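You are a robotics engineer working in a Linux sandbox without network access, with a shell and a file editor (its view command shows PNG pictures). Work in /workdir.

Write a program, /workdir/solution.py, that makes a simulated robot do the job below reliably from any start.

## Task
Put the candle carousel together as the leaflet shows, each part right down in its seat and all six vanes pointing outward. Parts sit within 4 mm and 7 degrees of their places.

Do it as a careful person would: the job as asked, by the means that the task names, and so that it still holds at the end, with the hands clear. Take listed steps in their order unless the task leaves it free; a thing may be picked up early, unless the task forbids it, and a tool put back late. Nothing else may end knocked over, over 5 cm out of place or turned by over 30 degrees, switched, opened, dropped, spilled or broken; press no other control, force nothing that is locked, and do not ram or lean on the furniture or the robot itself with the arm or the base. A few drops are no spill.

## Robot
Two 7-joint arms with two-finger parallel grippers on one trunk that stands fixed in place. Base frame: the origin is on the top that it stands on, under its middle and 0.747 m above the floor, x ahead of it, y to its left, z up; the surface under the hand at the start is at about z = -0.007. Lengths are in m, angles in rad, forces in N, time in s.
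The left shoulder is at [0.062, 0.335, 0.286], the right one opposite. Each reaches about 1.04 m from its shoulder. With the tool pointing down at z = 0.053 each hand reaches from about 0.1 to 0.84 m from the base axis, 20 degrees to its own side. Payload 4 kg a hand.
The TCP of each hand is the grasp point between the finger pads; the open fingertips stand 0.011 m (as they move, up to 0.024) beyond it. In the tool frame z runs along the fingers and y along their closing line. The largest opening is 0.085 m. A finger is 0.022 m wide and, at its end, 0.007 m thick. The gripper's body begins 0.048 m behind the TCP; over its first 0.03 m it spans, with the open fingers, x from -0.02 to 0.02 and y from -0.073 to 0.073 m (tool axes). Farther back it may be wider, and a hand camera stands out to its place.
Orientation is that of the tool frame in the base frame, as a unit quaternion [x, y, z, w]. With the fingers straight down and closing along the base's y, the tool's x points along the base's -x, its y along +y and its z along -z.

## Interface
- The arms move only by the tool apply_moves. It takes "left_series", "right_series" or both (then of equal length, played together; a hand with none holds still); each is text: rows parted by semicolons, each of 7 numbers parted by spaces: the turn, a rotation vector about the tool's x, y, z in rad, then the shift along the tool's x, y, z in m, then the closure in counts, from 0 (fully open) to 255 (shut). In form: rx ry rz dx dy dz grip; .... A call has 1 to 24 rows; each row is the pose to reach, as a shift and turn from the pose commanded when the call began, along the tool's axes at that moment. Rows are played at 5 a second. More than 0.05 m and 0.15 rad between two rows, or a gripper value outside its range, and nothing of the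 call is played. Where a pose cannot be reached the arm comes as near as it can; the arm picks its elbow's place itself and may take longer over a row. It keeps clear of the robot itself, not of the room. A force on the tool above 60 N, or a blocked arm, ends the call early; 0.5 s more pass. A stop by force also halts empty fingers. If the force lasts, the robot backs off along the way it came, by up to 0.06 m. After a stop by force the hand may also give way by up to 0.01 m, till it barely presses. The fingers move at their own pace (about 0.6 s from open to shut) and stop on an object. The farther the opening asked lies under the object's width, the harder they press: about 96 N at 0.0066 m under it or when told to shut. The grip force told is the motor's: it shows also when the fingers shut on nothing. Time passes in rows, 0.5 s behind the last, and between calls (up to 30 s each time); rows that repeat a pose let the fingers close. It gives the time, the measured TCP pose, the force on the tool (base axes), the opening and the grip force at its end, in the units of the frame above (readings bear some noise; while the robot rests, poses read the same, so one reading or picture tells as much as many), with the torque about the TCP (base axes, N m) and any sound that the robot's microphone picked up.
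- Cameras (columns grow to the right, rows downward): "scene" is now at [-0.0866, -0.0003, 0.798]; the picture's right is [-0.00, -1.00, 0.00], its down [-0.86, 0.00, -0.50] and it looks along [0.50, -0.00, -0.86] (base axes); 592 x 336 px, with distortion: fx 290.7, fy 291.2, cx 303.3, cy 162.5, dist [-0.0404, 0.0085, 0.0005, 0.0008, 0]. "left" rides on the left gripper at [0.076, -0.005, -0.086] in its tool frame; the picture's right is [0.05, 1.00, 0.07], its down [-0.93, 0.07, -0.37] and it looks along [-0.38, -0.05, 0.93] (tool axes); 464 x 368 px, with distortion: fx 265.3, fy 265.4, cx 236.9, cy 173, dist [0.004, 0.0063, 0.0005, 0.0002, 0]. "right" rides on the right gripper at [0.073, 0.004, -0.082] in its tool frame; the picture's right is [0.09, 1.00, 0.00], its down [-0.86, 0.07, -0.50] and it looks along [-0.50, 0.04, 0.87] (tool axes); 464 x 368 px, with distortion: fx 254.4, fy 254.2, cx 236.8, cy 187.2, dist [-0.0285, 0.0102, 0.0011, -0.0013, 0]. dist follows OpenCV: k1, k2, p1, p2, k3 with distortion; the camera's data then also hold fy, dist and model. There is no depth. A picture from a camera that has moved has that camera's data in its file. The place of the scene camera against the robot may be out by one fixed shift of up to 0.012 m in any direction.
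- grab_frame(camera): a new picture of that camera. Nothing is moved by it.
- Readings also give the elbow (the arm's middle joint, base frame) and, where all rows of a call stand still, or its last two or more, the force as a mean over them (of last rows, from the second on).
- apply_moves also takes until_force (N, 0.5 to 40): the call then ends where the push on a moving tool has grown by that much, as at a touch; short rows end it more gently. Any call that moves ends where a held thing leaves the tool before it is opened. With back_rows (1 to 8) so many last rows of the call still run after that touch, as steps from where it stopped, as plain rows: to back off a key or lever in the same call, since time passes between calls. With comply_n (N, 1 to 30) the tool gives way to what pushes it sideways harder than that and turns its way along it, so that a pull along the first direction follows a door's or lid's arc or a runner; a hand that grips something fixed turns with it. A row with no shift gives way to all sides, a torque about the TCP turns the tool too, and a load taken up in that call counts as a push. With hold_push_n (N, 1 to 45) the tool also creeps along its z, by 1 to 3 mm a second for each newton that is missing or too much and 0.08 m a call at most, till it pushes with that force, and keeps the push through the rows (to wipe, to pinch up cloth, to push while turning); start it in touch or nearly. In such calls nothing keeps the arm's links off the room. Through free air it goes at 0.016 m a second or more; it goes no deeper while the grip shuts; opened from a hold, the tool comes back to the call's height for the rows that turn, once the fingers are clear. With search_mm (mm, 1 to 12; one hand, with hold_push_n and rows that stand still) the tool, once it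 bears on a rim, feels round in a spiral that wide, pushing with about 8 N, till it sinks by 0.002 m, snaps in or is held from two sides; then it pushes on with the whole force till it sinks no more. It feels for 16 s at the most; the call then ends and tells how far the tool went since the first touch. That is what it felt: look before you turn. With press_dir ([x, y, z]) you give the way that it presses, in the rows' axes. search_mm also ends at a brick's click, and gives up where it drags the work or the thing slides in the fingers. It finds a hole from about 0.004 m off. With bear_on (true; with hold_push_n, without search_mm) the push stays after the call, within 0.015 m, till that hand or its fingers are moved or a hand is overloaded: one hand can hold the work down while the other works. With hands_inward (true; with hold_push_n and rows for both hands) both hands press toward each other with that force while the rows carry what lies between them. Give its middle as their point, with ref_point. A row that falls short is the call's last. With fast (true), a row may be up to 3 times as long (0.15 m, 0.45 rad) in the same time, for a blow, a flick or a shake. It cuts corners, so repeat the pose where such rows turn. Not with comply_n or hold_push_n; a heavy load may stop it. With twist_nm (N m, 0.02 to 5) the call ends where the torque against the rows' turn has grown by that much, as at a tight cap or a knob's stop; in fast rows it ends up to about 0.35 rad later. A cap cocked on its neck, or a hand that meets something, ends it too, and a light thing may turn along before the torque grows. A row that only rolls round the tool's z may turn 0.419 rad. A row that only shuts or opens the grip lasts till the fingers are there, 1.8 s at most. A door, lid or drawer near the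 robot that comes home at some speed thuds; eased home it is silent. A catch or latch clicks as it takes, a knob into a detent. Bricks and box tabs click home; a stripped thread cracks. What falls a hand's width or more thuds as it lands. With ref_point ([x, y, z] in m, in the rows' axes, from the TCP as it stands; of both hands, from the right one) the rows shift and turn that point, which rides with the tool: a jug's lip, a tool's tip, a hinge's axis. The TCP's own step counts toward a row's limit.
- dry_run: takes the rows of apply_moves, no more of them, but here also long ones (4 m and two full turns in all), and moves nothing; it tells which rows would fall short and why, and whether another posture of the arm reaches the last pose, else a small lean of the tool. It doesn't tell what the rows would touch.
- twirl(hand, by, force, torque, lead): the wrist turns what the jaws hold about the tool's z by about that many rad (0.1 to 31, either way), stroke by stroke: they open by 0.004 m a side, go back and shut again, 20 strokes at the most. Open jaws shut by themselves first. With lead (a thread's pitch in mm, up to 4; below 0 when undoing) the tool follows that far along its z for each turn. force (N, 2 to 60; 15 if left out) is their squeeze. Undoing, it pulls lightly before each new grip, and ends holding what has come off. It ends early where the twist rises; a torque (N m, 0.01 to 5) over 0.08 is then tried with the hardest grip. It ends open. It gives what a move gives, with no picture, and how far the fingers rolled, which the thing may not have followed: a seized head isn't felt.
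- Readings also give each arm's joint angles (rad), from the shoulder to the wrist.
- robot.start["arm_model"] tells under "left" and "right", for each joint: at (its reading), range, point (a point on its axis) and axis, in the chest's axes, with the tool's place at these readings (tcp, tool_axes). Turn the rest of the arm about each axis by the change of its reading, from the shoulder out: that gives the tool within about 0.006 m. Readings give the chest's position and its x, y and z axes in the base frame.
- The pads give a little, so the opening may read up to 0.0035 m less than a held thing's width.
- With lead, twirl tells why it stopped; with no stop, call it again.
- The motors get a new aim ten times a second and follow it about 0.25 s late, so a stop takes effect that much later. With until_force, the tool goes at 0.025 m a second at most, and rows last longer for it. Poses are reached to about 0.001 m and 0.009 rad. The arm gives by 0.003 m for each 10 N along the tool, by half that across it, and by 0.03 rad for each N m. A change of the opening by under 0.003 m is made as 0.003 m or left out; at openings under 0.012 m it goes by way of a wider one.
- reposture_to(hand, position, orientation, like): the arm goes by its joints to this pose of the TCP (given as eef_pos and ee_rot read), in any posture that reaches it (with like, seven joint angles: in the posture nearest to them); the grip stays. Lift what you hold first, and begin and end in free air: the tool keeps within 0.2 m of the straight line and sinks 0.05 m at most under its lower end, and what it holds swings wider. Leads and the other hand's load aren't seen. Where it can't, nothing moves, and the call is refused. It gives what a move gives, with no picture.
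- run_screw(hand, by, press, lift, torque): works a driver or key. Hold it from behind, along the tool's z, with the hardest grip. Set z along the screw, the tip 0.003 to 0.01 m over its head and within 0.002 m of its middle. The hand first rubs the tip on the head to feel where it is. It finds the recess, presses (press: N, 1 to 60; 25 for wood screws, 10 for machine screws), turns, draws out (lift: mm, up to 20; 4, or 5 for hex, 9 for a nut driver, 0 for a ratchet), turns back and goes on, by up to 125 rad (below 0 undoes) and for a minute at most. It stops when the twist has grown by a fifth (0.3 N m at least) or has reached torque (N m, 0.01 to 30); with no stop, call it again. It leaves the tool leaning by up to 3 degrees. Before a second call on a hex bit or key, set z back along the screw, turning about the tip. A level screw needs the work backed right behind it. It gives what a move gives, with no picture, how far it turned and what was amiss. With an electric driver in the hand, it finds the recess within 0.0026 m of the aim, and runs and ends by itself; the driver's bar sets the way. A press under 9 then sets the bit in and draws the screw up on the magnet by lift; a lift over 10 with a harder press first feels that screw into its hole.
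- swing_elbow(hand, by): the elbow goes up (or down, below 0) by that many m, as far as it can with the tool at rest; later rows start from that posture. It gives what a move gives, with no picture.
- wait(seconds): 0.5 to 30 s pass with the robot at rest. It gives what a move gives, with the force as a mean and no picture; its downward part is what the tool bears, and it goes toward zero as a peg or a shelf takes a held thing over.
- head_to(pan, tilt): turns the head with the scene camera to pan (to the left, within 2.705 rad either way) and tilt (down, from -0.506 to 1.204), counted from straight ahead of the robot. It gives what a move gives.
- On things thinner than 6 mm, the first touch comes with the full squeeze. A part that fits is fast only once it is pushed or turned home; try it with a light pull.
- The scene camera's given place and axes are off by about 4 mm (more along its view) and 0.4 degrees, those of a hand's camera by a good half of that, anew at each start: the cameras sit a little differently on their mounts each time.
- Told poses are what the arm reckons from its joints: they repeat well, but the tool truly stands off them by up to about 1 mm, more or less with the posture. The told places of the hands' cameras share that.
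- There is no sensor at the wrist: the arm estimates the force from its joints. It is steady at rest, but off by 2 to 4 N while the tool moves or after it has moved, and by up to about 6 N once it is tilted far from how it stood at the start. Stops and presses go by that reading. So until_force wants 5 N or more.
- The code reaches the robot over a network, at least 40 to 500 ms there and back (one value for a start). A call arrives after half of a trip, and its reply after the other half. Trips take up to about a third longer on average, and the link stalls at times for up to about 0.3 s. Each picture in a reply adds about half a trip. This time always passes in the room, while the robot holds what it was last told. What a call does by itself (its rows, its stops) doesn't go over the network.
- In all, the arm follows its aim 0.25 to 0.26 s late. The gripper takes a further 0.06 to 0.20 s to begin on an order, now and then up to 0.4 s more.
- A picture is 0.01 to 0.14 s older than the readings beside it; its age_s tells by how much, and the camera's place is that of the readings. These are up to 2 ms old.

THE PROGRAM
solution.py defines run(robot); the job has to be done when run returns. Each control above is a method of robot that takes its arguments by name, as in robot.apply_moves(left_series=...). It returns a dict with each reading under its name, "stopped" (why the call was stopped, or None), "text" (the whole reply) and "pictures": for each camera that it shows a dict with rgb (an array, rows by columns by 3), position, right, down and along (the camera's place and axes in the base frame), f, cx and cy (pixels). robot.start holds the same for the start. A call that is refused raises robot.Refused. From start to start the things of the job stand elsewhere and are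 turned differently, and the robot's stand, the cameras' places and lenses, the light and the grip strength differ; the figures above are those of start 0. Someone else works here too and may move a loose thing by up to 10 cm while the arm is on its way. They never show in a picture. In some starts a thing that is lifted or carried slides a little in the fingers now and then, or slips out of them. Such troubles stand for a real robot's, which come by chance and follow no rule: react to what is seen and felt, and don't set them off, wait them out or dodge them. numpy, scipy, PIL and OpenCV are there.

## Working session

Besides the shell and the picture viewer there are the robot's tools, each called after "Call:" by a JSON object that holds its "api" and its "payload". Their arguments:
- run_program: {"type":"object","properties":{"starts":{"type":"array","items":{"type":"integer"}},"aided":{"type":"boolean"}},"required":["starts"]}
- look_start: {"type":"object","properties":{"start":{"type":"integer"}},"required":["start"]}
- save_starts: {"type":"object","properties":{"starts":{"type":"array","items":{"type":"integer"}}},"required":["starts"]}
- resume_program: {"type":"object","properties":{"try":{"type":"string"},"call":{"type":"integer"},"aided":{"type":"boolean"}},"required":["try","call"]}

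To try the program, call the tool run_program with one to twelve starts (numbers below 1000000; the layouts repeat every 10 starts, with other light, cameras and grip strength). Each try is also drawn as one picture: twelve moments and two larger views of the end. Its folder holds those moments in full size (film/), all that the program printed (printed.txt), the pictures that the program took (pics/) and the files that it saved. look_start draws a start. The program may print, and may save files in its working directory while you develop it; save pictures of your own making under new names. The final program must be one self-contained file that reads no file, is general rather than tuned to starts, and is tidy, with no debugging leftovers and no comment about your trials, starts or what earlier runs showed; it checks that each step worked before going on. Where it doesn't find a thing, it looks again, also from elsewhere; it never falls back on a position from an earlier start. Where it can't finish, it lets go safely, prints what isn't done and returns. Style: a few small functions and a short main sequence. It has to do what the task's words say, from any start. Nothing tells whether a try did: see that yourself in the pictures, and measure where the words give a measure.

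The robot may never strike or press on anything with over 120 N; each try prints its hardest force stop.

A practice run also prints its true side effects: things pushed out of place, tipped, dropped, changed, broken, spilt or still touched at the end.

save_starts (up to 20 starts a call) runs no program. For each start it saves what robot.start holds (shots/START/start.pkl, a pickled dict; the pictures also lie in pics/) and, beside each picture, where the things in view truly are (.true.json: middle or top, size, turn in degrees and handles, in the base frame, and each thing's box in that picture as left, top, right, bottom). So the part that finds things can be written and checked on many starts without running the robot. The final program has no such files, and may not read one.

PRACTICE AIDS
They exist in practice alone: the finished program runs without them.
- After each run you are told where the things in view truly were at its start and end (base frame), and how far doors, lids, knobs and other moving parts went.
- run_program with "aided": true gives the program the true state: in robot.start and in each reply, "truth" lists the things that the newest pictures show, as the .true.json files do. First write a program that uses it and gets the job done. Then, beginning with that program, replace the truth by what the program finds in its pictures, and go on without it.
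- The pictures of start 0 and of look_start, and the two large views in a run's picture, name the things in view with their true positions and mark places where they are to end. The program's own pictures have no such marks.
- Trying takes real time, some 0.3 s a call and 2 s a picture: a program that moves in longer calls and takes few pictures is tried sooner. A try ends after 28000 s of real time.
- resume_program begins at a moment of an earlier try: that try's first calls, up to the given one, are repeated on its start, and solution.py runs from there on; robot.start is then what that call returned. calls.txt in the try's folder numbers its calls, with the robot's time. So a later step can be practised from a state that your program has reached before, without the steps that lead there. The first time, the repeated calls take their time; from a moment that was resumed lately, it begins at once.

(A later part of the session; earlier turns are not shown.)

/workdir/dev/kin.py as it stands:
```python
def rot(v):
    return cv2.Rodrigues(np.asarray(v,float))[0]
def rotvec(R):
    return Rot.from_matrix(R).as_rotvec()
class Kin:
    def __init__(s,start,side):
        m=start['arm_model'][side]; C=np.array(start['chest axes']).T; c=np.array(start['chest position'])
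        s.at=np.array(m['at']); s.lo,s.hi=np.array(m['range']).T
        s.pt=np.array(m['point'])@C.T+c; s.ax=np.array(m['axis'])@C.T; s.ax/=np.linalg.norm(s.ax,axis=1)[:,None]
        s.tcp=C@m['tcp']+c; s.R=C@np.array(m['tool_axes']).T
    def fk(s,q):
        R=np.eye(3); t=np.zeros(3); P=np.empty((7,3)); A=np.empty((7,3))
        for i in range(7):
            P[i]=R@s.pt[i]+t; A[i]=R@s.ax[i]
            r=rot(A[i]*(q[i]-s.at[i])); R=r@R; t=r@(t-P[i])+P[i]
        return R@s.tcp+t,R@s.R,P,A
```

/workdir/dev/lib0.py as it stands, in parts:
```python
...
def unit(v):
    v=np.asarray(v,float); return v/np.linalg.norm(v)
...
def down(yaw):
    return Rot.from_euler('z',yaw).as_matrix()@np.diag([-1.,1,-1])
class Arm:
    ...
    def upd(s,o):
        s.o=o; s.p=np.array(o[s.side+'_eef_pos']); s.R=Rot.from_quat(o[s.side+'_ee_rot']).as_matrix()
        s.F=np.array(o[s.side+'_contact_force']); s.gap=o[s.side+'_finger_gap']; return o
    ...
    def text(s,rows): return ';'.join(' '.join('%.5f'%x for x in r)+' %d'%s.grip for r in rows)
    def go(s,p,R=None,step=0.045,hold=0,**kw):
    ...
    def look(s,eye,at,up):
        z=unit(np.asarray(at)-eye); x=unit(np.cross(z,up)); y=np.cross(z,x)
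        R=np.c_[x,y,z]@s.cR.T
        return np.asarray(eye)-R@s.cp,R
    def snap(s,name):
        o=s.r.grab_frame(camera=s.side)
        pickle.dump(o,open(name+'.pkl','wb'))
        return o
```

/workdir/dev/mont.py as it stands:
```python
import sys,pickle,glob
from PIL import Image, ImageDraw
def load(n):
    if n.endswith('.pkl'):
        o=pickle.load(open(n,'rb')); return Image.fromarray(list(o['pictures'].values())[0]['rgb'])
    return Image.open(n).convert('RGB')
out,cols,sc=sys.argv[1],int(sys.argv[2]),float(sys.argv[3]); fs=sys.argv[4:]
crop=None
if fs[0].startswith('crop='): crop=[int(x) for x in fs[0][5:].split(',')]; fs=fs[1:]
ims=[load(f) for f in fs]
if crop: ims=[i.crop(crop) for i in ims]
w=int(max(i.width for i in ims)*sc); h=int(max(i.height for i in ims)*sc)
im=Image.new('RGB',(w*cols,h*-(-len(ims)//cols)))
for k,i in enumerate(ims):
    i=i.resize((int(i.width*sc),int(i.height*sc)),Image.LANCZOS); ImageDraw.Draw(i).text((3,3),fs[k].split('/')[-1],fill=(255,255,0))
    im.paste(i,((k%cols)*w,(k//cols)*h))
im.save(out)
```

```bash
cd /workdir && cat >> dev/kin.py <<'EOF'
def Rz(a): return rot([0,0,a])
def Ry(a): return rot([0,a,0])
def Rx(a): return rot([a,0,0])
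def ik(side,p,R,sw=0.0):
    m=1 if side=='left' else -1
    L1,L2=0.4208,0.3144
    w=np.asarray(p)-0.3095*R[:,2]-[0.06,0.33*m,0.2857]; d=np.linalg.norm(w)
    if not 0.25<d<0.73: return None
    q4=np.arccos((d*d-L1*L1-L2*L2)/(2*L1*L2)); a=np.arctan2(L2*np.sin(q4),L1+L2*np.cos(q4))
    U=rot(w/d*sw)@Rz(np.arctan2(w[1],w[0]))@Ry(np.arccos(w[2]/d)-a)
    def zyz(M):
        a,b,c=Rot.from_matrix(M).as_euler('ZYZ'); wrap=lambda x:(x+np.pi)%(2*np.pi)-np.pi
        return (a,b,c),(wrap(a+np.pi),-b,wrap(c+np.pi))
    s=min(zyz(U),key=lambda e:abs(e[2]))
    t=min(zyz((U@Ry(q4)).T@R@Rz(np.pi)),key=lambda e:abs(e[0]))
    return np.array([-m*s[0],s[1],m*s[2],q4,m*t[0],t[1],m*t[2]])
def jump(s,p,R,sw=0.0):
    q=ik(s.side,p,R,sw)
    try: o=s.upd(s.r.reposture_to(hand=s.side,position=list(map(float,p)),orientation=list(map(float,Rot.from_matrix(R).as_quat())),like=list(map(float,q))))
    except s.r.Refused as e: print('REFUSED',e); return None
    print(s.side,'jump err',np.round((s.p-p)*1000,1),np.round(rotvec(s.R@R.T),4),o['stopped'],'t',o['clock'],o[s.side+'_joint angles'],np.round(q,2))
    return o
Arm.jump=jump
def grip(s,g,n=1):
    s.grip=g; o=s.upd(s.r.apply_moves(**{s.side+'_series':s.text([np.zeros(6)]*n)})); print('grip',g,s.gap,o[s.side+'_grip_force'],o['stopped'],s.p,o['clock']); return o
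Arm.jaw=grip
EOF
cat dev/lib0.py dev/kin.py > solution.py && cat >> solution.py <<'EOF'
def run(robot):
    A=Arm(robot,'right'); L=Arm(robot,'left')
    T={}
    for t in robot.start['truth']: T.setdefault(t['name'],[]).append(t)
    L.jump([0.35,0.3,0.3],down(np.pi)); A.jump([0.4,-0.1,0.3],down(np.pi))
    p=np.array([0.4,-0.1,0.25]); R=down(np.pi)
    for i in range(6): A.go(p,R)
    print('hold still')
    for i in range(3): A.go(A.p,A.R)
    print('small steps')
    for i in range(6): p=p+[0.0003,0,0]; A.go(p,R,hold=1)
    print('down steps')
    for i in range(6): p=p+[0.0,0,-0.004]; A.go(p,R,hold=1)
    for i in range(3): p=p+[0.0,0,-0.01]; A.go(p,R,until_force=5)
    for g in (50,100,150,180,200,215,230,255,200,0): A.jaw(g)
    A.jump(*A.look(np.array([0.5,-0.05,0.3]),[0,0,0.3],[0,0,1])); A.snap('trunk')
    L.jump(*L.look(np.array([0.3,0.22,0.3]),[0,0,0.15],[0,0,1])); L.snap('trunk2')
    L.jump([0.35,0.3,0.3],down(np.pi))
    c=np.array([0.467,-0.49,0.128]); n=np.array([0.45*.85,0.89*.85,.53]); u=unit([0.394,-0.2,0]); w=np.cross(u,n); w*=np.sign(w[2])
    A.jump(*A.look(c+n*0.33+w*0.1,c,w)); A.snap('leaf')
    A.jump([0.4,-0.1,0.3],down(np.pi))
    O=np.array([0.45,-0.1,0.3]); RL=np.array([[1.,0,0],[0,0,1],[0,-1,0]]).T
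    RH=np.array([[1.,0,0],[0,0,-1],[0,1,0]]).T
    for nm,k,dz,yaw,offs in [('turntable',0,0.03,np.pi,[0,0.11]),('toy snowman',0,0.03,np.pi,[0.02]),('turned post',0,0.022,np.pi/2+0.6,[0.02,0.07]),('toy fir',0,0.025,np.pi/2+.8,[0.02]),('small candle',1,0.015,np.pi,[0.02]),('vane hub',0,0.005,None,[0.01]),('cross beam',0,-0.012,None,[0.01]),('vane',3,0,None,[0.02])]:
        t=T[nm][k]; p=np.array([*t['centre'][:2],t['foot_top_z'][1]-dz]); y=np.radians(t['yaw']); n=nm.split()[-1]
        if n=='hub': yaw=y+np.pi/2+np.pi*2/3
        if n=='beam': yaw=y
        if n=='vane': yaw=y+np.pi; p[:2]-=0.03*np.array([np.cos(y),np.sin(y)]); p[2]=0.042
        R=down(yaw); A.jump([*p[:2],0.25],R); A.jaw(0 if n=='hub' else 120 if n!='vane' else 170)
        A.go(p+[0,0,0.05],R); A.snap(n+'_top'); A.go(p,R); A.go(p,R); A.jaw(255); A.snap(n+'_grip'); A.go([*p[:2],0.3],R)
        A.jump(O+[0,0,offs[0]],down(np.pi/2))
        back=0.04 if n in('turntable','beam','vane') else 0
        L.jump(O-RL@[0.06,0,0.20],RL); L.go(O-RL@[0.06,0,0.05+back],RL)
        for j,d in enumerate(offs):
            A.go(O+[0,0,d],down(np.pi/2)); o=L.snap(f'{n}_side{j}'); pickle.dump(A.o,open(f'{n}_side{j}.pose','wb'))
        L.go(O-RL@[0.06,0,0.22],RL)
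        ln=p[2]-t['foot_top_z'][0]
        A.jump(O-[0,ln,0],RH); L.go(O-RL@[0.06,0,0.04],RL); L.snap(n+'_under'); pickle.dump(A.o,open(f'{n}_under.pose','wb'))
        L.go(O-RL@[0.06,0,0.22],RL); L.jump([0.35,0.4,0.3],down(np.pi))
        A.jump([0.4,-0.1,0.33],down(np.pi))
        A.jump([*p[:2],0.3],R); A.go(p+[0,0,0.01],R); A.go(p,R); A.jaw(0 if n=='hub' else 120 if n!='vane' else 170); A.go([*p[:2],0.25],R)
EOF
python3 - <<'EOF'
exec(open('dev/lib0.py').read()); exec(open('dev/kin.py').read())
np.set_printoptions(precision=3,suppress=True,linewidth=200)
o=pickle.load(open(f'shots/1/start.pkl','rb'))
for h in('left','right'):
  k=Kin(o,h)
  for R in (down(2.5),np.array([[1.,0,0],[0,0,1],[0,-1,0]]).T,np.array([[1.,0,0],[0,0,-1],[0,1,0]]).T):
    q=ik(h,[.42,-.1,.3],R,0.)
    if q is None: continue
    p,R2,_,_=k.fk(q); print(h,q,p,rotvec(R2@R.T))
EOF
```

```text
left [ 0.874  0.627  0.     0.998 -0.     1.517 -0.232] [ 0.419 -0.101  0.3  ] [ 0. -0.  0.]
left [ 0.323  0.732 -0.     2.091  1.263 -1.471 -1.873] [ 0.419 -0.101  0.3  ] [0. 0. 0.]
right [ 0.569  0.296 -0.     1.528 -0.     1.318 -1.21 ] [ 0.419 -0.099  0.3  ] [ 0.  0. -0.]
right [ 0.982  1.131 -0.     0.991  0.905  2.358 -0.837] [ 0.419 -0.099  0.3  ] [ 0.  0. -0.]
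right [-0.217  0.723 -0.     2.127 -1.362  1.633  1.286] [ 0.42  -0.099  0.3  ] [ 0. -0. -0.]
```

Call:
{"api": "run_program", "payload": {"starts": [1], "aided": true}}

```text
start 1: the program ran to its end; ended at 461 s after 256 calls; force stops 0; side effects: none; picture: runs/004_start1/film.png
truly, at the start (base frame, m): carousel base middle [0.416, -0.053, 0.018], turned 146.0 degrees; turntable middle [0.205, 0.044, 0.073], turned 164.0 degrees; toy fir middle [0.159, 0.152, 0.027], turned -58.0 degrees; toy snowman middle [0.124, -0.099, 0.026], turned 76.0 degrees; turned post middle [0.332, 0.106, 0.062], turned 157.0 degrees; turned post middle [0.41, 0.163, 0.062], turned 121.0 degrees; cross beam middle [0.538, 0.043, 0.003], turned 143.0 degrees; small candle middle [0.363, 0.151, 0.031], turned 129.0 degrees; small candle middle [0.262, 0.178, 0.031], turned 129.0 degrees; small candle middle [0.327, 0.244, 0.031], turned 141.0 degrees; small candle middle [0.304, 0.159, 0.031], turned 167.0 degrees; vane hub middle [0.528, -0.196, 0.01], turned -47.0 degrees; vane middle [0.768, -0.17, 0.019], turned -46.0 degrees; vane middle [0.729, -0.208, 0.019], turned -46.0 degrees; vane middle [0.69, -0.245, 0.019], turned -46.0 degrees; vane middle [0.651, -0.282, 0.019], turned -46.0 degrees
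truly, at the end (base frame, m): carousel base middle [0.416, -0.053, 0.018], turned 146.0 degrees; turntable middle [0.206, 0.045, 0.073], turned 164.0 degrees; toy fir middle [0.16, 0.152, 0.027], turned -53.0 degrees; toy snowman middle [0.124, -0.098, 0.026], turned 76.0 degrees; turned post middle [0.332, 0.105, 0.062], turned 156.0 degrees; turned post middle [0.41, 0.163, 0.062], turned 121.0 degrees; cross beam middle [0.538, 0.043, 0.003], turned 143.0 degrees; small candle middle [0.363, 0.151, 0.031], turned 129.0 degrees; small candle middle [0.262, 0.178, 0.031], turned 130.0 degrees; small candle middle [0.327, 0.244, 0.031], turned 141.0 degrees; small candle middle [0.304, 0.159, 0.031], turned 167.0 degrees; vane hub middle [0.528, -0.196, 0.01], turned -47.0 degrees; vane middle [0.779, -0.158, 0.019], turned -43.0 degrees; vane middle [0.742, -0.197, 0.019], turned -43.0 degrees; vane middle [0.705, -0.236, 0.019], turned -43.0 degrees; vane middle [0.653, -0.294, 0.008], turned -53.0 degrees
005, 1.0, -0.915]
right go err [-0.1 -0.4  0.8] [-0.0018  0.0008 -0.0027] None F [ 1.   0.7 -0.4] t 420.1 [0.127, 0.897, 0.017, 1.349, -0.016, 0.899, -0.913]
right go err [ 0.7  0.3 -1. ] [-0.0018  0.0008 -0.0027] None F [1.4 0.8 1.5] t 420.9 [0.129, 0.901, 0.017, 1.344, -0.016, 0.899, -0.913]
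grip 255 0.0155 58.0 None [ 0.631  -0.2609  0.0445] 422.2
right go err [-0.6  0.6 -3.4] [ 0.0037 -0.0016 -0.0027] None F [0.7 0.5 1.1] t 425.1 [0.122, 0.665, 0.007, 0.941, -0.009, 1.536, -0.922]
right jump err [ 0.5  0.  -0.4] [0.     0.0028 0.    ] None t 429.3 [0.56, 0.347, 0.045, 1.391, -0.017, 1.405, -2.084] [ 0.53  0.35 -0.    1.39 -0.    1.4  -2.1 ]
left jump err [-0.1 -0.1  0. ] [-0.0014  0.0028  0.    ] None t 434.0 [-0.253, 0.705, -0.017, 2.222, -1.335, 1.613, 1.354] [-0.24  0.7   0.    2.22 -1.34  1.62  1.36]
left go err [ 0.  -0.1  0.2] [ 0.0028 -0.0071 -0.0014] None F [ 0. -2.  2.] t 435.3 [-0.017, 0.705, -0.143, 2.244, -1.642, 1.461, 1.388]
right go err [ 0.7  0.  -0.5] [0.     0.0028 0.    ] None F [ 0.6 -0.6  2.4] t 436.2 [0.559, 0.347, 0.045, 1.391, -0.017, 1.405, -2.084]
left go err [ 0.   1.  -0.7] [-0.      0.0057  0.0085] None F [-0.3 -3.5  1.6] t 437.6 [-0.307, 0.707, -0.01, 2.213, -1.285, 1.628, 1.351]
REFUSED it found no way there; nothing moved
left go err [-2.4 -1.3  0.4] [ 0.0014  0.0028 -0.0085] None F [0.4 0.1 1.6] t 439.4 [0.098, 0.716, -0.194, 2.215, -1.777, 1.398, 1.381]
left go err [ 0.6  0.6 -0.7] [-0.0028 -0.0057  0.0028] None F [ 0.4 -3.4  0.8] t 441.3 [-0.307, 0.71, -0.012, 2.208, -1.283, 1.63, 1.36]
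left jump err [0.1 0.2 0.1] [-0.004  0.002 -0.004] None t 445.8 [-0.18, 0.0, 0.065, 1.887, -0.002, 1.258, 0.248] [-0.24 -0.    0.    1.89 -0.    1.26  0.24]
right jump err [ 0.2 -0.1 -0.5] [-0.    -0.002 -0.004] None t 450.9 [0.574, 0.243, -0.023, 1.506, 0.007, 1.393, -0.602] [ 0.59  0.24 -0.    1.5  -0.    1.4  -0.59]
right jump err [ 0.3 -0.1  0.2] [0.     0.     0.0062] None t 454.0 [0.117, 0.667, -0.007, 0.925, 0.005, 1.55, -0.92] [ 0.12  0.67  0.    0.93 -0.    1.55 -0.92]
right go err [-0.1  0.   0.3] [-0.0018  0.0008 -0.0027] None F [1.  1.1 1.5] t 456.6 [0.124, 0.883, 0.007, 1.342, -0.005, 0.918, -0.922]
right go err [0.8 0.6 5. ] [-0.005  -0.0066 -0.0027] None F [-1.8  0.7 11. ] t 457.5 [0.127, 0.888, 0.01, 1.349, -0.003, 0.897, -0.923]
grip 170 0.0285 0.1 None [ 0.6318 -0.26    0.048 ] 459.6
right go err [-0.6 -2.4 -6.3] [ 0.0068  0.0058 -0.0027] None F [0.5 1.1 0.8] t 461.2 [0.12, 0.682, 0.017, 1.075, -0.019, 1.386, -0.908]
```

```bash
cd /workdir; head -36 runs/004_start1/printed.txt | cut -c1-110; grep -E "grip|REFU" runs/004_start1/printed.txt | tail -n +11 | cut -c1-60;  python3 dev/mont.py v/a.png 2 1.7 runs/004_start1/{trunk,trunk2,leaf,vane_grip}.pkl; python3 dev/mont.py v/b.png 3 1.3 runs/004_start1/{turntable_side0,turntable_side1,snowman_side0,post_side0,post_side1,fir_side0,candle_side0,hub_side0,vane_side0}.pkl
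```

```text
left jump err [-0.3  0.2 -0.3] [-0.    -0.004 -0.002] None t 8.2 [-0.037, -0.017, -0.133, 1.902, -0.002, 1.253
right jump err [-0.2  0.  -0.4] [-0.002  0.     0.004] None t 17.6 [0.564, 0.26, -0.038, 1.58, 0.012, 1.304, -
right go err [ 0.1  0.2 -0.4] [-0.004  0.002 -0.006] None F [0.4 0.  2.7] t 18.6 [0.564, 0.302, -0.038, 1.689,
right go err [-0.2  0.1  1.1] [ 0.006 -0.002  0.004] None F [0.1 0.6 1.3] t 19.5 [0.557, 0.295, -0.042, 1.695,
right go err [-0.3 -0.2 -0.4] [-0.002  0.    -0.004] None F [-0.6  1.4  1.5] t 20.3 [0.562, 0.3, -0.038, 1.693
right go err [ 1.1  0.2 -0.2] [0.    0.    0.006] None F [-0.3  1.9  1.9] t 21.2 [0.56, 0.302, -0.04, 1.689, 0
right go err [-0.2  0.2  0.1] [ 0.     0.    -0.004] None F [-0.3  1.8  2. ] t 22.1 [0.562, 0.298, -0.04, 1.69
right go err [-0.5 -0.8  0.3] [ 0.     0.    -0.004] None F [-1.1  2.   2.7] t 22.9 [0.56, 0.297, -0.038, 1.69
hold still
right go err [-0.1  0.1  0. ] [0. 0. 0.] None F [-1.1  2.   2.7] t 23.8 [0.56, 0.298, -0.038, 1.695, 0.012, 1.
right go err [ 0.   0.  -0.1] [0. 0. 0.] None F [-0.9  2.   2.7] t 24.6 [0.56, 0.298, -0.038, 1.695, 0.012, 1.
right go err [0.  0.  0.1] [0. 0. 0.] None F [-1.1  2.1  2.7] t 25.5 [0.56, 0.298, -0.038, 1.695, 0.012, 1.15,
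small steps
right go err [ 0.4 -0.1  0. ] [0.    0.    0.006] None F [-0.6  2.   2. ] t 26.5 [0.56, 0.302, -0.04, 1.689, 0
right go err [-0.  -0.1  0.1] [ 0.     0.    -0.004] None F [-0.6  2.1  2.5] t 27.6 [0.56, 0.3, -0.038, 1.691,
right go err [ 0.1  1.1 -0.1] [0.    0.    0.006] None F [-1.2  1.8  1.9] t 28.6 [0.562, 0.304, -0.042, 1.688,
right go err [ 0.4 -0.8  0. ] [ 0.     0.    -0.006] None F [-1.3  0.   1.6] t 29.7 [0.559, 0.302, -0.038, 1.6
right go err [-0.7  0.7 -0.4] [0.    0.    0.006] None F [-0.2  1.9  2.5] t 30.7 [0.56, 0.302, -0.042, 1.689, 
right go err [-0.5 -0.7  0.7] [ 0.     0.    -0.006] None F [-0.1  1.5  1. ] t 31.8 [0.559, 0.3, -0.038, 1.688
down steps
right go err [ 0.6  0.3 -0.4] [0.    0.    0.004] None F [0.1 0.5 1.2] t 32.8 [0.559, 0.309, -0.04, 1.695, 0.0
right go err [-0.5 -0.3 -0.1] [-0.    -0.002 -0.006] None F [0.1 0.9 1.6] t 33.9 [0.56, 0.309, -0.038, 1.709, 
right go err [0.6 0.1 0.1] [0.    0.    0.004] None F [-0.2  1.8  1.8] t 34.9 [0.559, 0.316, -0.04, 1.712, 0.0
right go err [-0.4  0.6  0. ] [-0.    -0.002  0.004] None F [-0.1  0.7  0.8] t 36.0 [0.56, 0.318, -0.042, 1.72
right go err [ 0.4 -0.7  0.1] [ 0.004  0.006 -0.006] None F [ 1.2 -0.2  1.1] t 37.0 [0.552, 0.326, -0.04, 1.72
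right go err [-0.2  0.4 -0.4] [-0.    -0.002  0.004] None F [1.7 0.6 1.6] t 38.2 [0.559, 0.328, -0.042, 1.737,
right go err [-0.4 -0.6 -0.1] [ 0.     0.    -0.006] None F [1.1 0.1 1.7] t 39.2 [0.559, 0.339, -0.038, 1.758,
right go err [-0.2  0.4 -0.1] [-0.006  0.     0.004] None F [2.  0.2 0.8] t 40.2 [0.565, 0.356, -0.04, 1.768, 
right go err [0.4 0.1 0.3] [ 0.002 -0.002  0.004] None F [ 1.2 -0.3  1.5] t 41.3 [0.559, 0.365, -0.042, 1.791,
grip 50 0.0685 0.0 None [ 0.4024 -0.1     0.1966] 42.5
grip 100 0.0525 0.0 None [ 0.4024 -0.1     0.1966] 43.6
grip 150 0.0352 0.0 None [ 0.4024 -0.1001  0.1965] 44.6
grip 180 0.0253 0.1 None [ 0.4024 -0.1001  0.1965] 45.7
grip 200 0.0185 0.1 None [ 0.4024 -0.1001  0.1965] 46.7
grip 215 0.0132 0.0 None [ 0.4024 -0.1001  0.1965] 47.8
grip 230 0.0085 0.1 None [ 0.4024 -0.1001  0.1965] 48.9
REFUSED it found no way there; nothing moved
REFUSED it found no way there; nothing moved
grip 120 0.0447 0.1 None [0.2048 0.044  0.2499] 77.8
grip 255 0.0115 57.7 None [0.2054 0.0441 0.1193] 82.7
grip 120 0.0447 0.0 None [0.2054 0.0444 0.1195] 131.2
grip 120 0.0447 0.1 None [ 0.1239 -0.0991  0.25  ] 135.2
grip 255 0.0245 57.5 None [ 0.1243 -0.0988  0.0244] 140.1
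REFUSED it found no way there; nothing moved
grip 120 0.0452 0.0 None [ 0.1241 -0.0989  0.0243] 174.9
grip 120 0.0452 0.0 None [0.3319 0.1063 0.2496] 180.5
grip 255 0.0175 57.5 None [0.3329 0.1053 0.1038] 185.8
REFUSED it found no way there; nothing moved
grip 120 0.0447 0.0 None [0.3318 0.1054 0.1039] 221.7
grip 120 0.0447 0.0 None [0.159  0.1524 0.2502] 226.0
grip 255 0.022 57.5 None [0.1592 0.1538 0.0357] 230.9
REFUSED it found no way there; nothing moved
REFUSED it found no way there; nothing moved
grip 120 0.0452 0.1 None [0.1594 0.1523 0.0362] 264.4
grip 120 0.0452 0.0 None [0.2619 0.1775 0.25  ] 272.0
grip 255 0.0132 57.8 None [0.2618 0.1777 0.0507] 277.3
REFUSED it found no way there; nothing moved
grip 120 0.0447 0.0 None [0.2617 0.1772 0.0493] 313.1
grip 0 0.0848 0.0 None [ 0.5282 -0.1957  0.2501] 321.2
grip 255 0.0555 56.9 None [ 0.5279 -0.1955  0.0182] 326.7
REFUSED it found no way there; nothing moved
grip 0 0.0853 0.1 None [ 0.5276 -0.1961  0.0184] 363.3
grip 120 0.0452 0.0 None [0.5377 0.0429 0.2499] 369.4
grip 255 0.0248 57.0 None [0.5379 0.0437 0.022 ] 374.8
REFUSED it found no way there; nothing moved
grip 120 0.0452 0.0 None [0.5375 0.0433 0.0203] 410.2
grip 170 0.028 0.1 None [ 0.6304 -0.2603  0.2491] 416.4
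grip 255 0.0155 58.0 None [ 0.631  -0.2609  0.0445] 422.2
REFUSED it found no way there; nothing moved
grip 170 0.0285 0.1 None [ 0.6318 -0.26    0.048 ] 459.6
```

View /workdir/v/a.png

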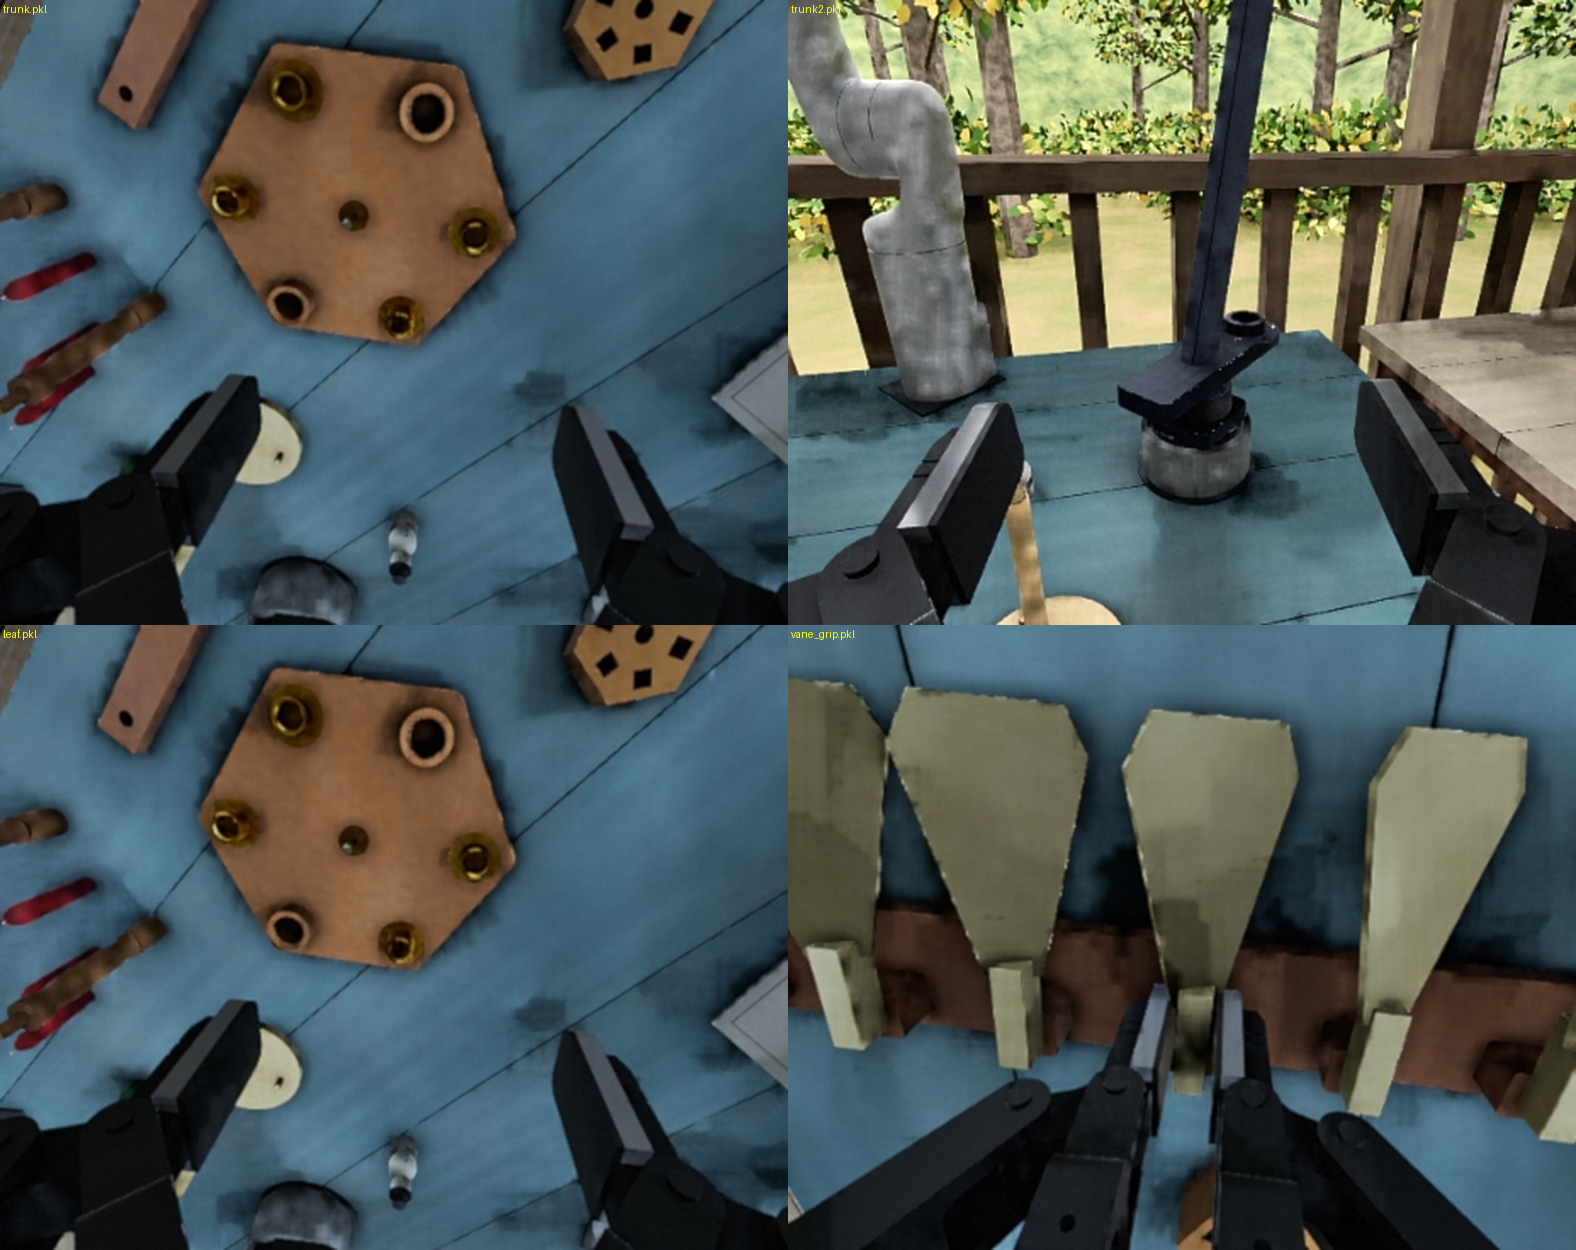

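View /workdir/v/b.png

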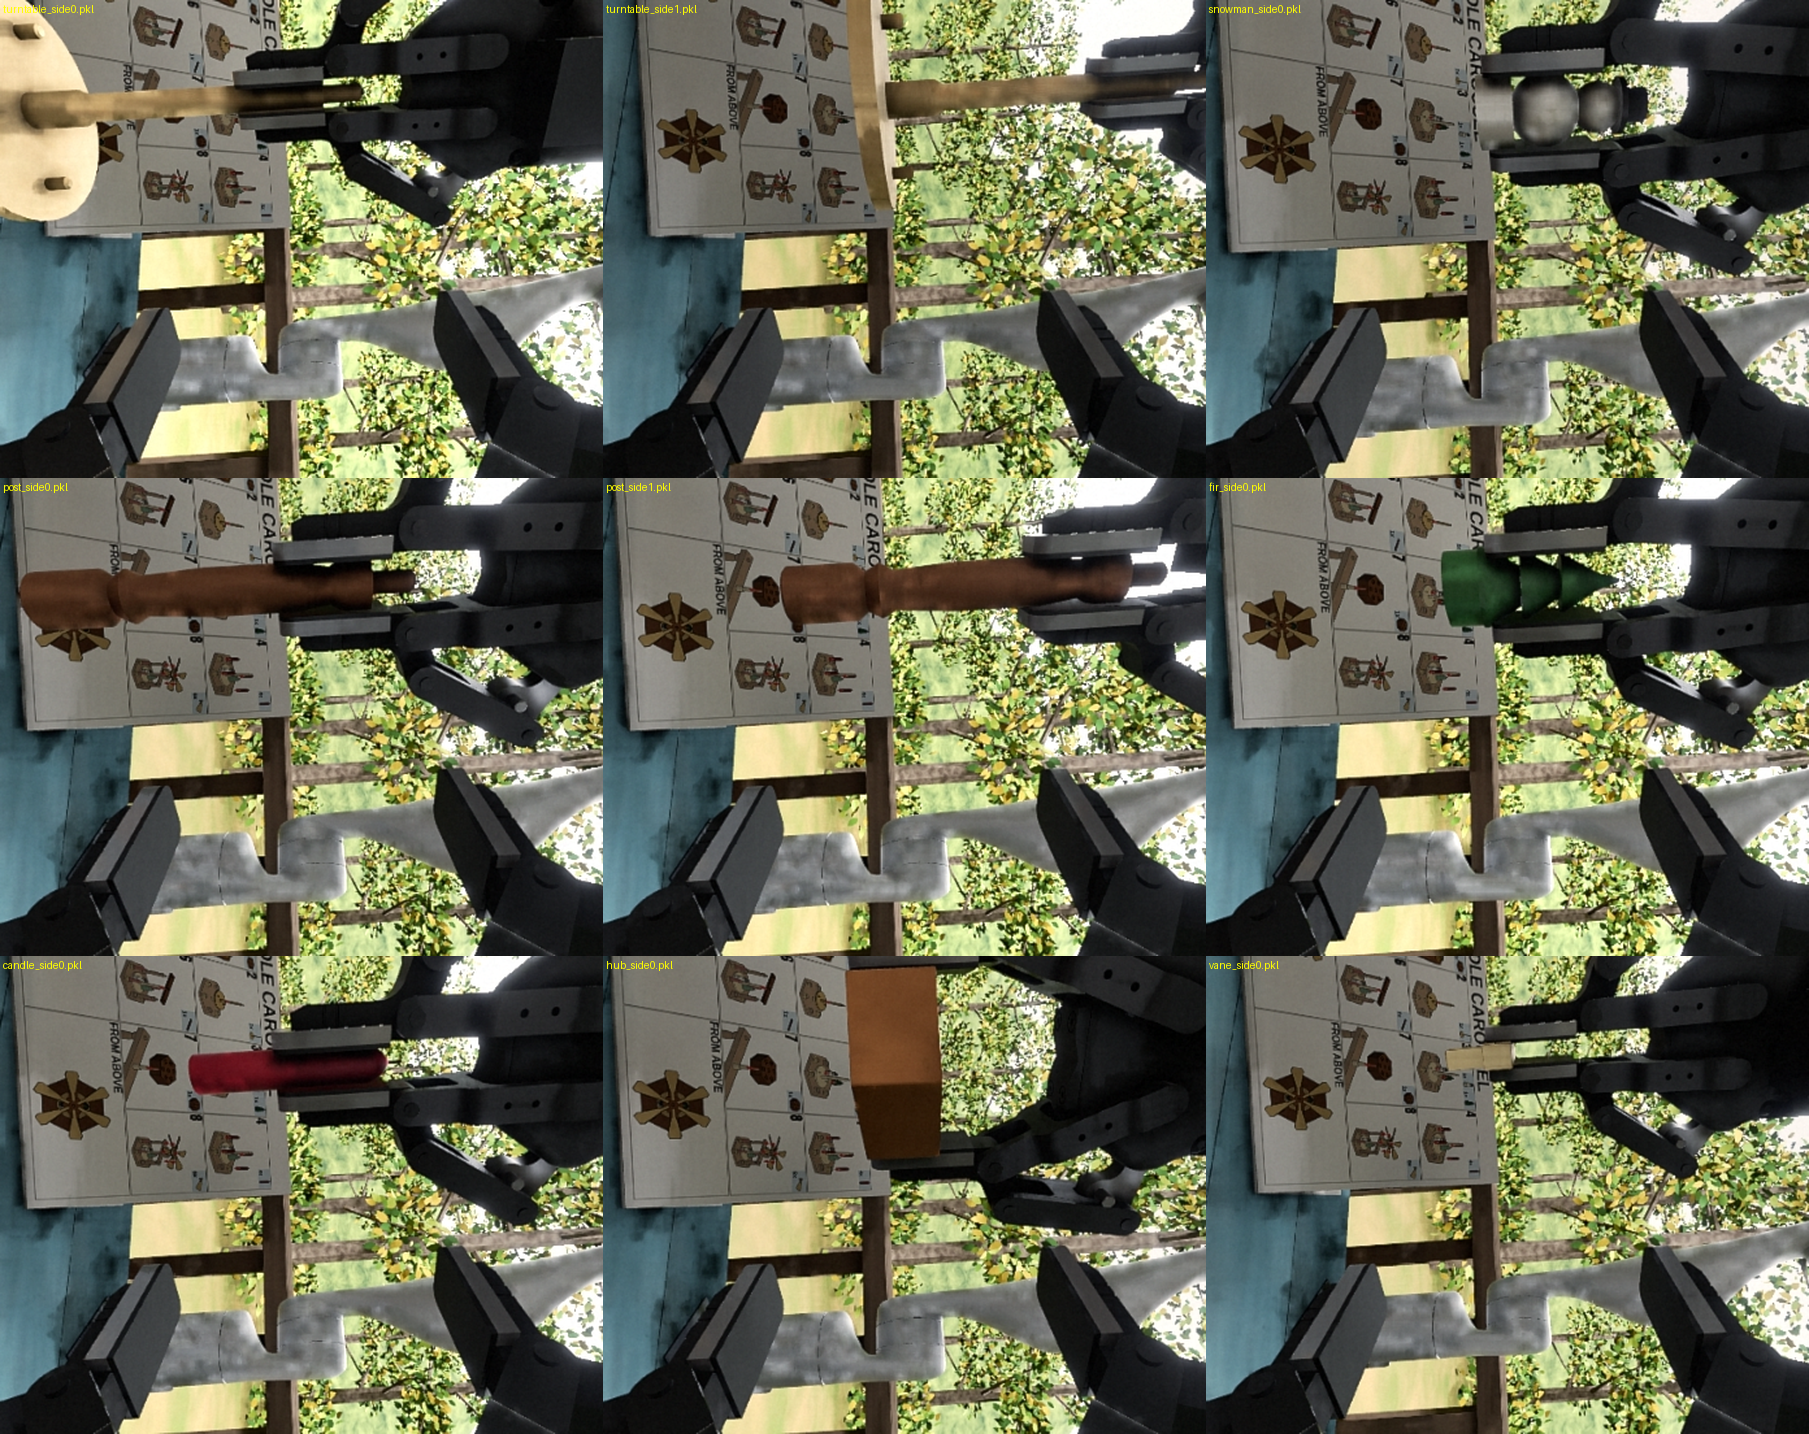

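```bash
cd /workdir && python3 dev/mont.py v/a.png 4 1 runs/004_start1/{turntable_top,turntable_grip,turntable_under,snowman_top,snowman_grip,post_top,post_grip,fir_top,fir_grip,candle_top,candle_grip,hub_top,hub_grip,beam_top,beam_grip,vane_top}.pkl; sed -n 3,27p runs/004_start1/printed.txt | sed 's/None F.*t [0-9.]* //'
```

```text
right go err [ 0.1  0.2 -0.4] [-0.004  0.002 -0.006] [0.564, 0.302, -0.038, 1.689, 0.014, 1.154, -0.613]
right go err [-0.2  0.1  1.1] [ 0.006 -0.002  0.004] [0.557, 0.295, -0.042, 1.695, 0.009, 1.147, -0.597]
right go err [-0.3 -0.2 -0.4] [-0.002  0.    -0.004] [0.562, 0.3, -0.038, 1.693, 0.014, 1.15, -0.609]
right go err [ 1.1  0.2 -0.2] [0.    0.    0.006] [0.56, 0.302, -0.04, 1.689, 0.014, 1.152, -0.599]
right go err [-0.2  0.2  0.1] [ 0.     0.    -0.004] [0.562, 0.298, -0.04, 1.693, 0.012, 1.15, -0.609]
right go err [-0.5 -0.8  0.3] [ 0.     0.    -0.004] [0.56, 0.297, -0.038, 1.695, 0.012, 1.15, -0.607]
hold still
right go err [-0.1  0.1  0. ] [0. 0. 0.] [0.56, 0.298, -0.038, 1.695, 0.012, 1.15, -0.607]
right go err [ 0.   0.  -0.1] [0. 0. 0.] [0.56, 0.298, -0.038, 1.695, 0.012, 1.15, -0.607]
right go err [0.  0.  0.1] [0. 0. 0.] [0.56, 0.298, -0.038, 1.695, 0.012, 1.15, -0.607]
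small steps
right go err [ 0.4 -0.1  0. ] [0.    0.    0.006] [0.56, 0.302, -0.04, 1.689, 0.014, 1.152, -0.599]
right go err [-0.  -0.1  0.1] [ 0.     0.    -0.004] [0.56, 0.3, -0.038, 1.691, 0.012, 1.15, -0.607]
right go err [ 0.1  1.1 -0.1] [0.    0.    0.006] [0.562, 0.304, -0.042, 1.688, 0.014, 1.152, -0.6]
right go err [ 0.4 -0.8  0. ] [ 0.     0.    -0.006] [0.559, 0.302, -0.038, 1.689, 0.012, 1.15, -0.606]
right go err [-0.7  0.7 -0.4] [0.    0.    0.006] [0.56, 0.302, -0.042, 1.689, 0.014, 1.15, -0.6]
right go err [-0.5 -0.7  0.7] [ 0.     0.    -0.006] [0.559, 0.3, -0.038, 1.688, 0.012, 1.154, -0.606]
down steps
right go err [ 0.6  0.3 -0.4] [0.    0.    0.004] [0.559, 0.309, -0.04, 1.695, 0.014, 1.138, -0.599]
right go err [-0.5 -0.3 -0.1] [-0.    -0.002 -0.006] [0.56, 0.309, -0.038, 1.709, 0.014, 1.124, -0.607]
right go err [0.6 0.1 0.1] [0.    0.    0.004] [0.559, 0.316, -0.04, 1.712, 0.014, 1.114, -0.599]
right go err [-0.4  0.6  0. ] [-0.    -0.002  0.004] [0.56, 0.318, -0.042, 1.721, 0.014, 1.101, -0.602]
right go err [ 0.4 -0.7  0.1] [ 0.004  0.006 -0.006] [0.552, 0.326, -0.04, 1.724, 0.007, 1.096, -0.599]
right go err [-0.2  0.4 -0.4] [-0.    -0.002  0.004] [0.559, 0.328, -0.042, 1.737, 0.016, 1.075, -0.6]
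right go err [-0.4 -0.6 -0.1] [ 0.     0.    -0.006] [0.559, 0.339, -0.038, 1.758, 0.016, 1.045, -0.607]
```

View /workdir/v/a.png

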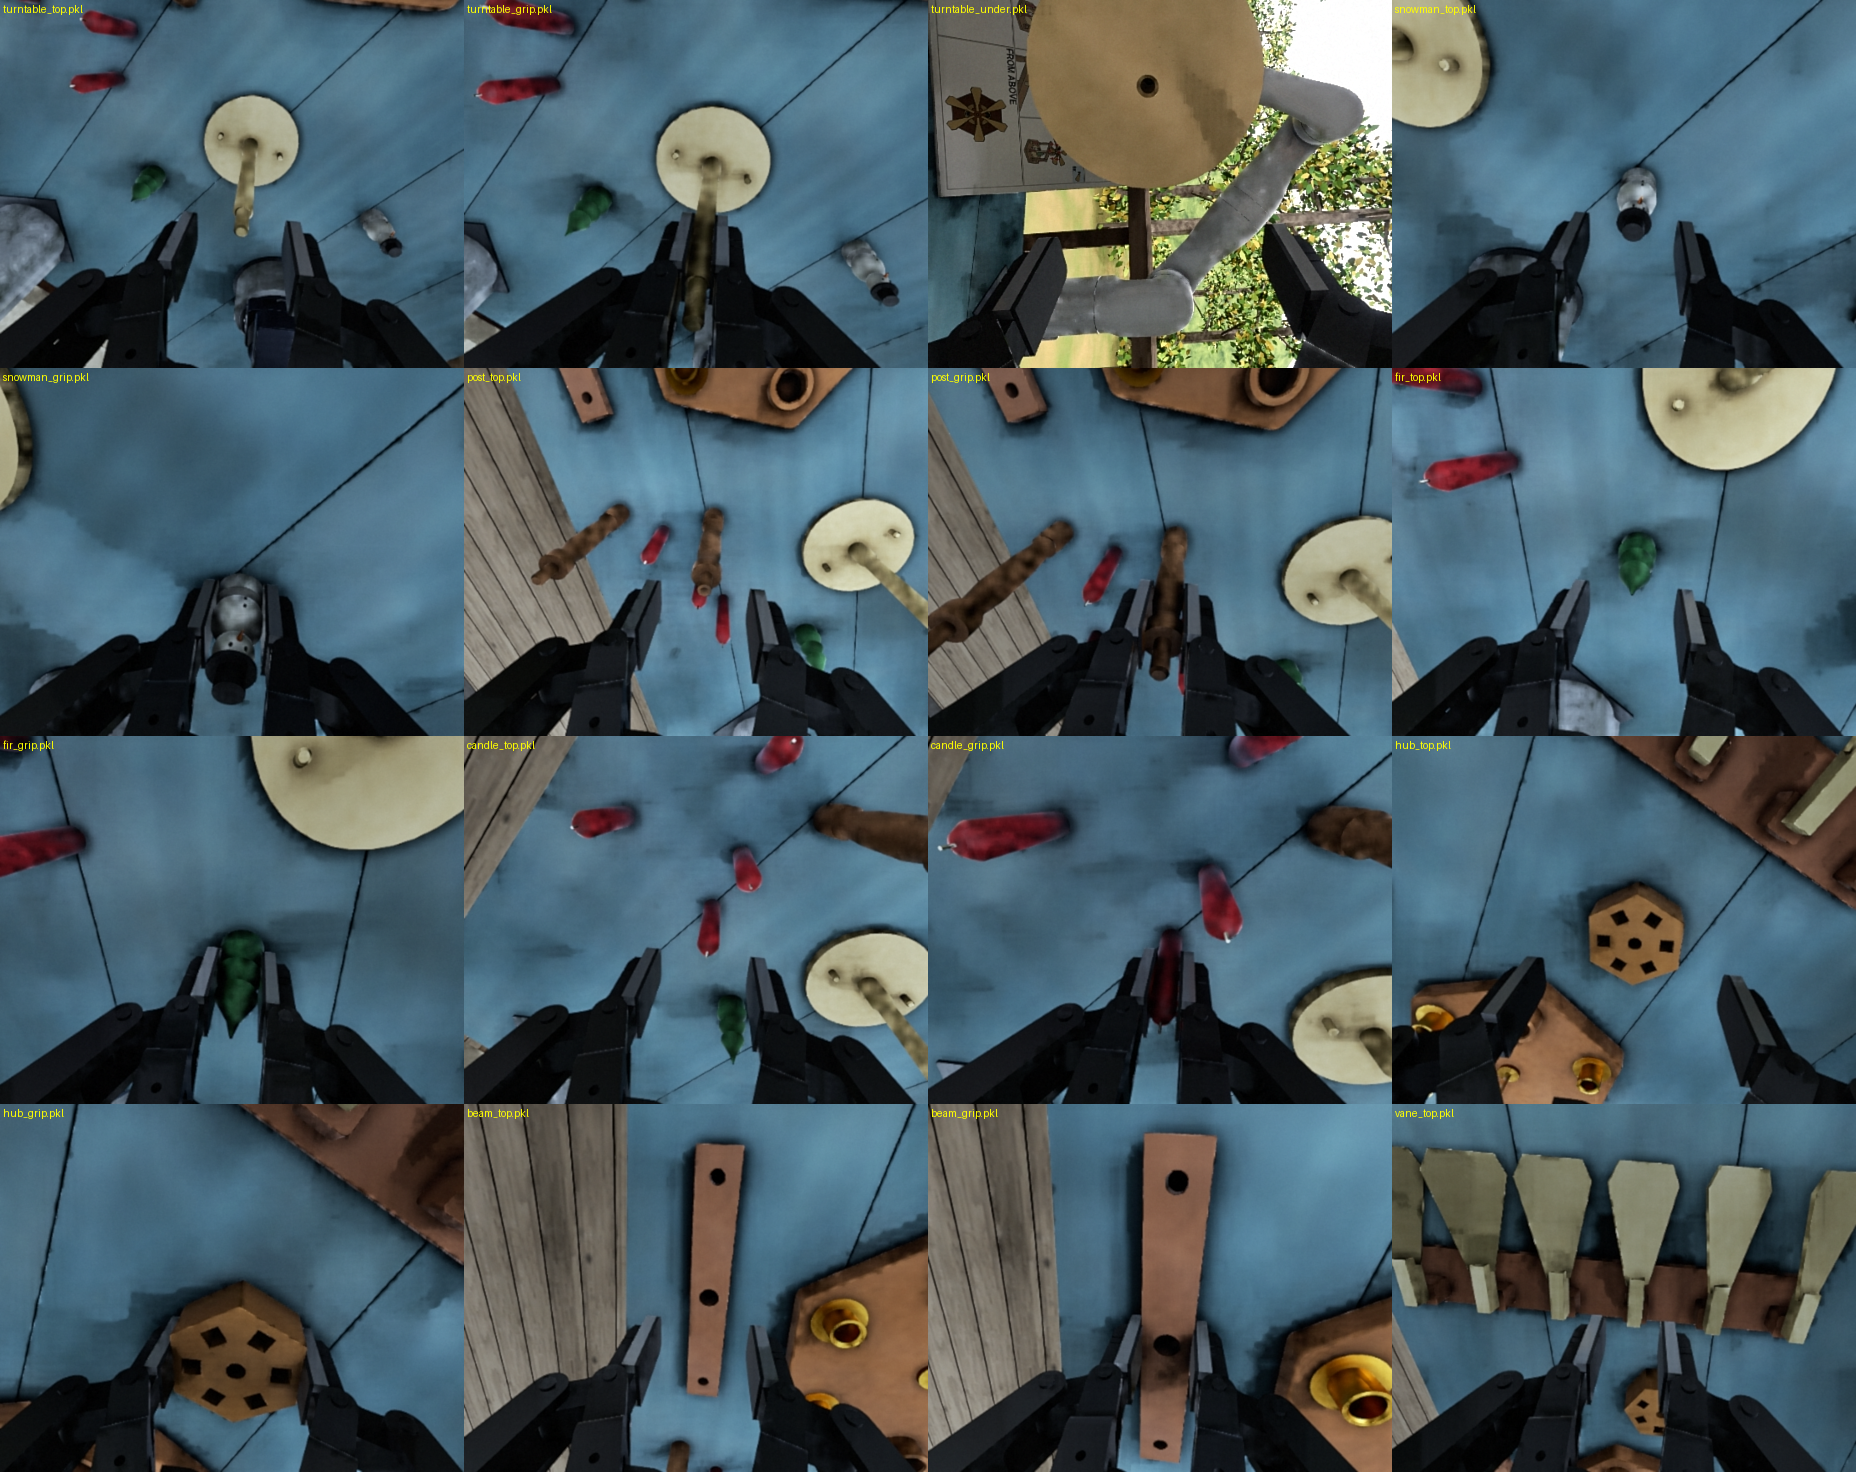

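```bash
cd /workdir && cat dev/lib0.py dev/kin.py > solution.py && cat >> solution.py <<'EOF'
def run(robot):
    A=Arm(robot,'right'); L=Arm(robot,'left')
    T={}
    for t in robot.start['truth']: T.setdefault(t['name'],[]).append(t)
    L.jump([0.35,0.3,0.3],down(np.pi))
    def rel(d,n,hold=0,**kw):
        rows=[np.r_[0,0,0,np.array(d)*k/n] for k in range(1,n+1)]; rows+=[rows[-1]]*hold
        return A.upd(robot.apply_moves(right_series=A.text(rows),**kw))
    for tag,d,n,hold,kw in [('z2 n1',[0,0,.002],1,0,{}),('z2 n5',[0,0,.002],5,0,{}),('z2 hold5',[0,0,.002],1,5,{}),('z5 uf',[0,0,.005],5,0,{'until_force':6}),('x.2',[.0002,0,0],1,0,{}),('y.2',[0,.0002,0],1,0,{})]:
        p=np.array([0.4,-0.1,0.25]); R=down(2.5); A.jump(p+[0,0,.02],R); rel([0,0,.02],2); print(tag); 
        for i in range(9):
            print('  ',np.round(R.T@(A.p-p)*1000,1),np.round(rotvec(R.T@A.R)*1000),A.F)
            rel(d,n,hold,**kw); p=p+R@d
    O=np.array([0.45,-0.1,0.3]); RL=np.array([[1.,0,0],[0,0,1],[0,-1,0]]).T
    RH=np.array([[1.,0,0],[0,0,-1],[0,1,0]]).T
    b=np.array([0.416,-0.053,0.02])
    for k,yaw in enumerate([1.3,2.2,3.1,4.0,4.9,5.8]):
        A.jump(b+[0,0,0.15],down(yaw)); A.snap('base%d'%k)
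        A.go(b+[0,0,0.06],down(yaw)@Ry(-0.3 if k%2 else 0.5)); A.snap('basec%d'%k); A.go(b+[0,0,0.2],down(yaw))
    for nm,k,dz,yaw,offs in [('toy snowman',0,0.03,np.pi,[]),('toy fir',0,0.028,np.pi/2+.8,[]),('vane hub',0,0.005,None,[]),('cross beam',0,-0.012,None,[]),('vane',3,0,None,[1,2,3,4])]:
        t=T[nm][k]; p=np.array([*t['centre'][:2],t['foot_top_z'][1]-dz]); y=np.radians(t['yaw']); n=nm.split()[-1]
        if n=='hub': yaw=y+np.pi/2+np.pi*2/3
        if n=='beam': yaw=y
        if n=='vane': yaw=y+np.pi; p[:2]-=0.04*np.array([np.cos(y),np.sin(y)]); p[2]=0.046
        R=down(yaw); A.jump([*p[:2],0.25],R); A.jaw(0 if n=='hub' else 120 if n!='vane' else 170)
        A.go(p+[0,0,0.03],R); A.snap(n+'_top'); A.go(p,R); A.go(p,R); A.jaw(255); A.snap(n+'_grip'); A.go([*p[:2],0.3],R)
        A.jump(O+[0,0,0.02],down(np.pi))
        L.jump(O-RL@[0.06,0,0.22],RL)
        for j in offs:
            A.go(O+[0,0,0.02],down(np.pi/2*j)); L.go(O-RL@[0.06,0,0.05 if j!=3 else 0.12],RL); o=L.snap(f'{n}_side{j}'); pickle.dump(A.o,open(f'{n}_side{j}.pose','wb')); A.snap(f'{n}_own{j}')
            L.go(O-RL@[0.06,0,0.22],RL)
        A.go(O+[0,0,0.02],down(np.pi*1.4));A.go(O+[0,0,0.02],down(np.pi))
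        ln=p[2]-t['foot_top_z'][0]
        A.go(O-[0,ln,0],RH); L.go(O-RL@[0.07,0,0.01],RL); L.snap(n+'_under'); pickle.dump(A.o,open(f'{n}_under.pose','wb'))
        L.go(O-RL@[0.03,0,0.035],RL); L.snap(n+'_under2')
        L.go(O-RL@[0.06,0,0.22],RL); L.jump([0.35,0.4,0.3],down(np.pi))
        A.go([0.4,-0.1,0.33],down(np.pi))
        A.jump([*p[:2],0.3],R); A.go(p+[0,0,0.01],R); A.go(p,R); A.jaw(0 if n=='hub' else 120 if n!='vane' else 170); A.go([*p[:2],0.25],R)
EOF
```

```text
(no output)
```

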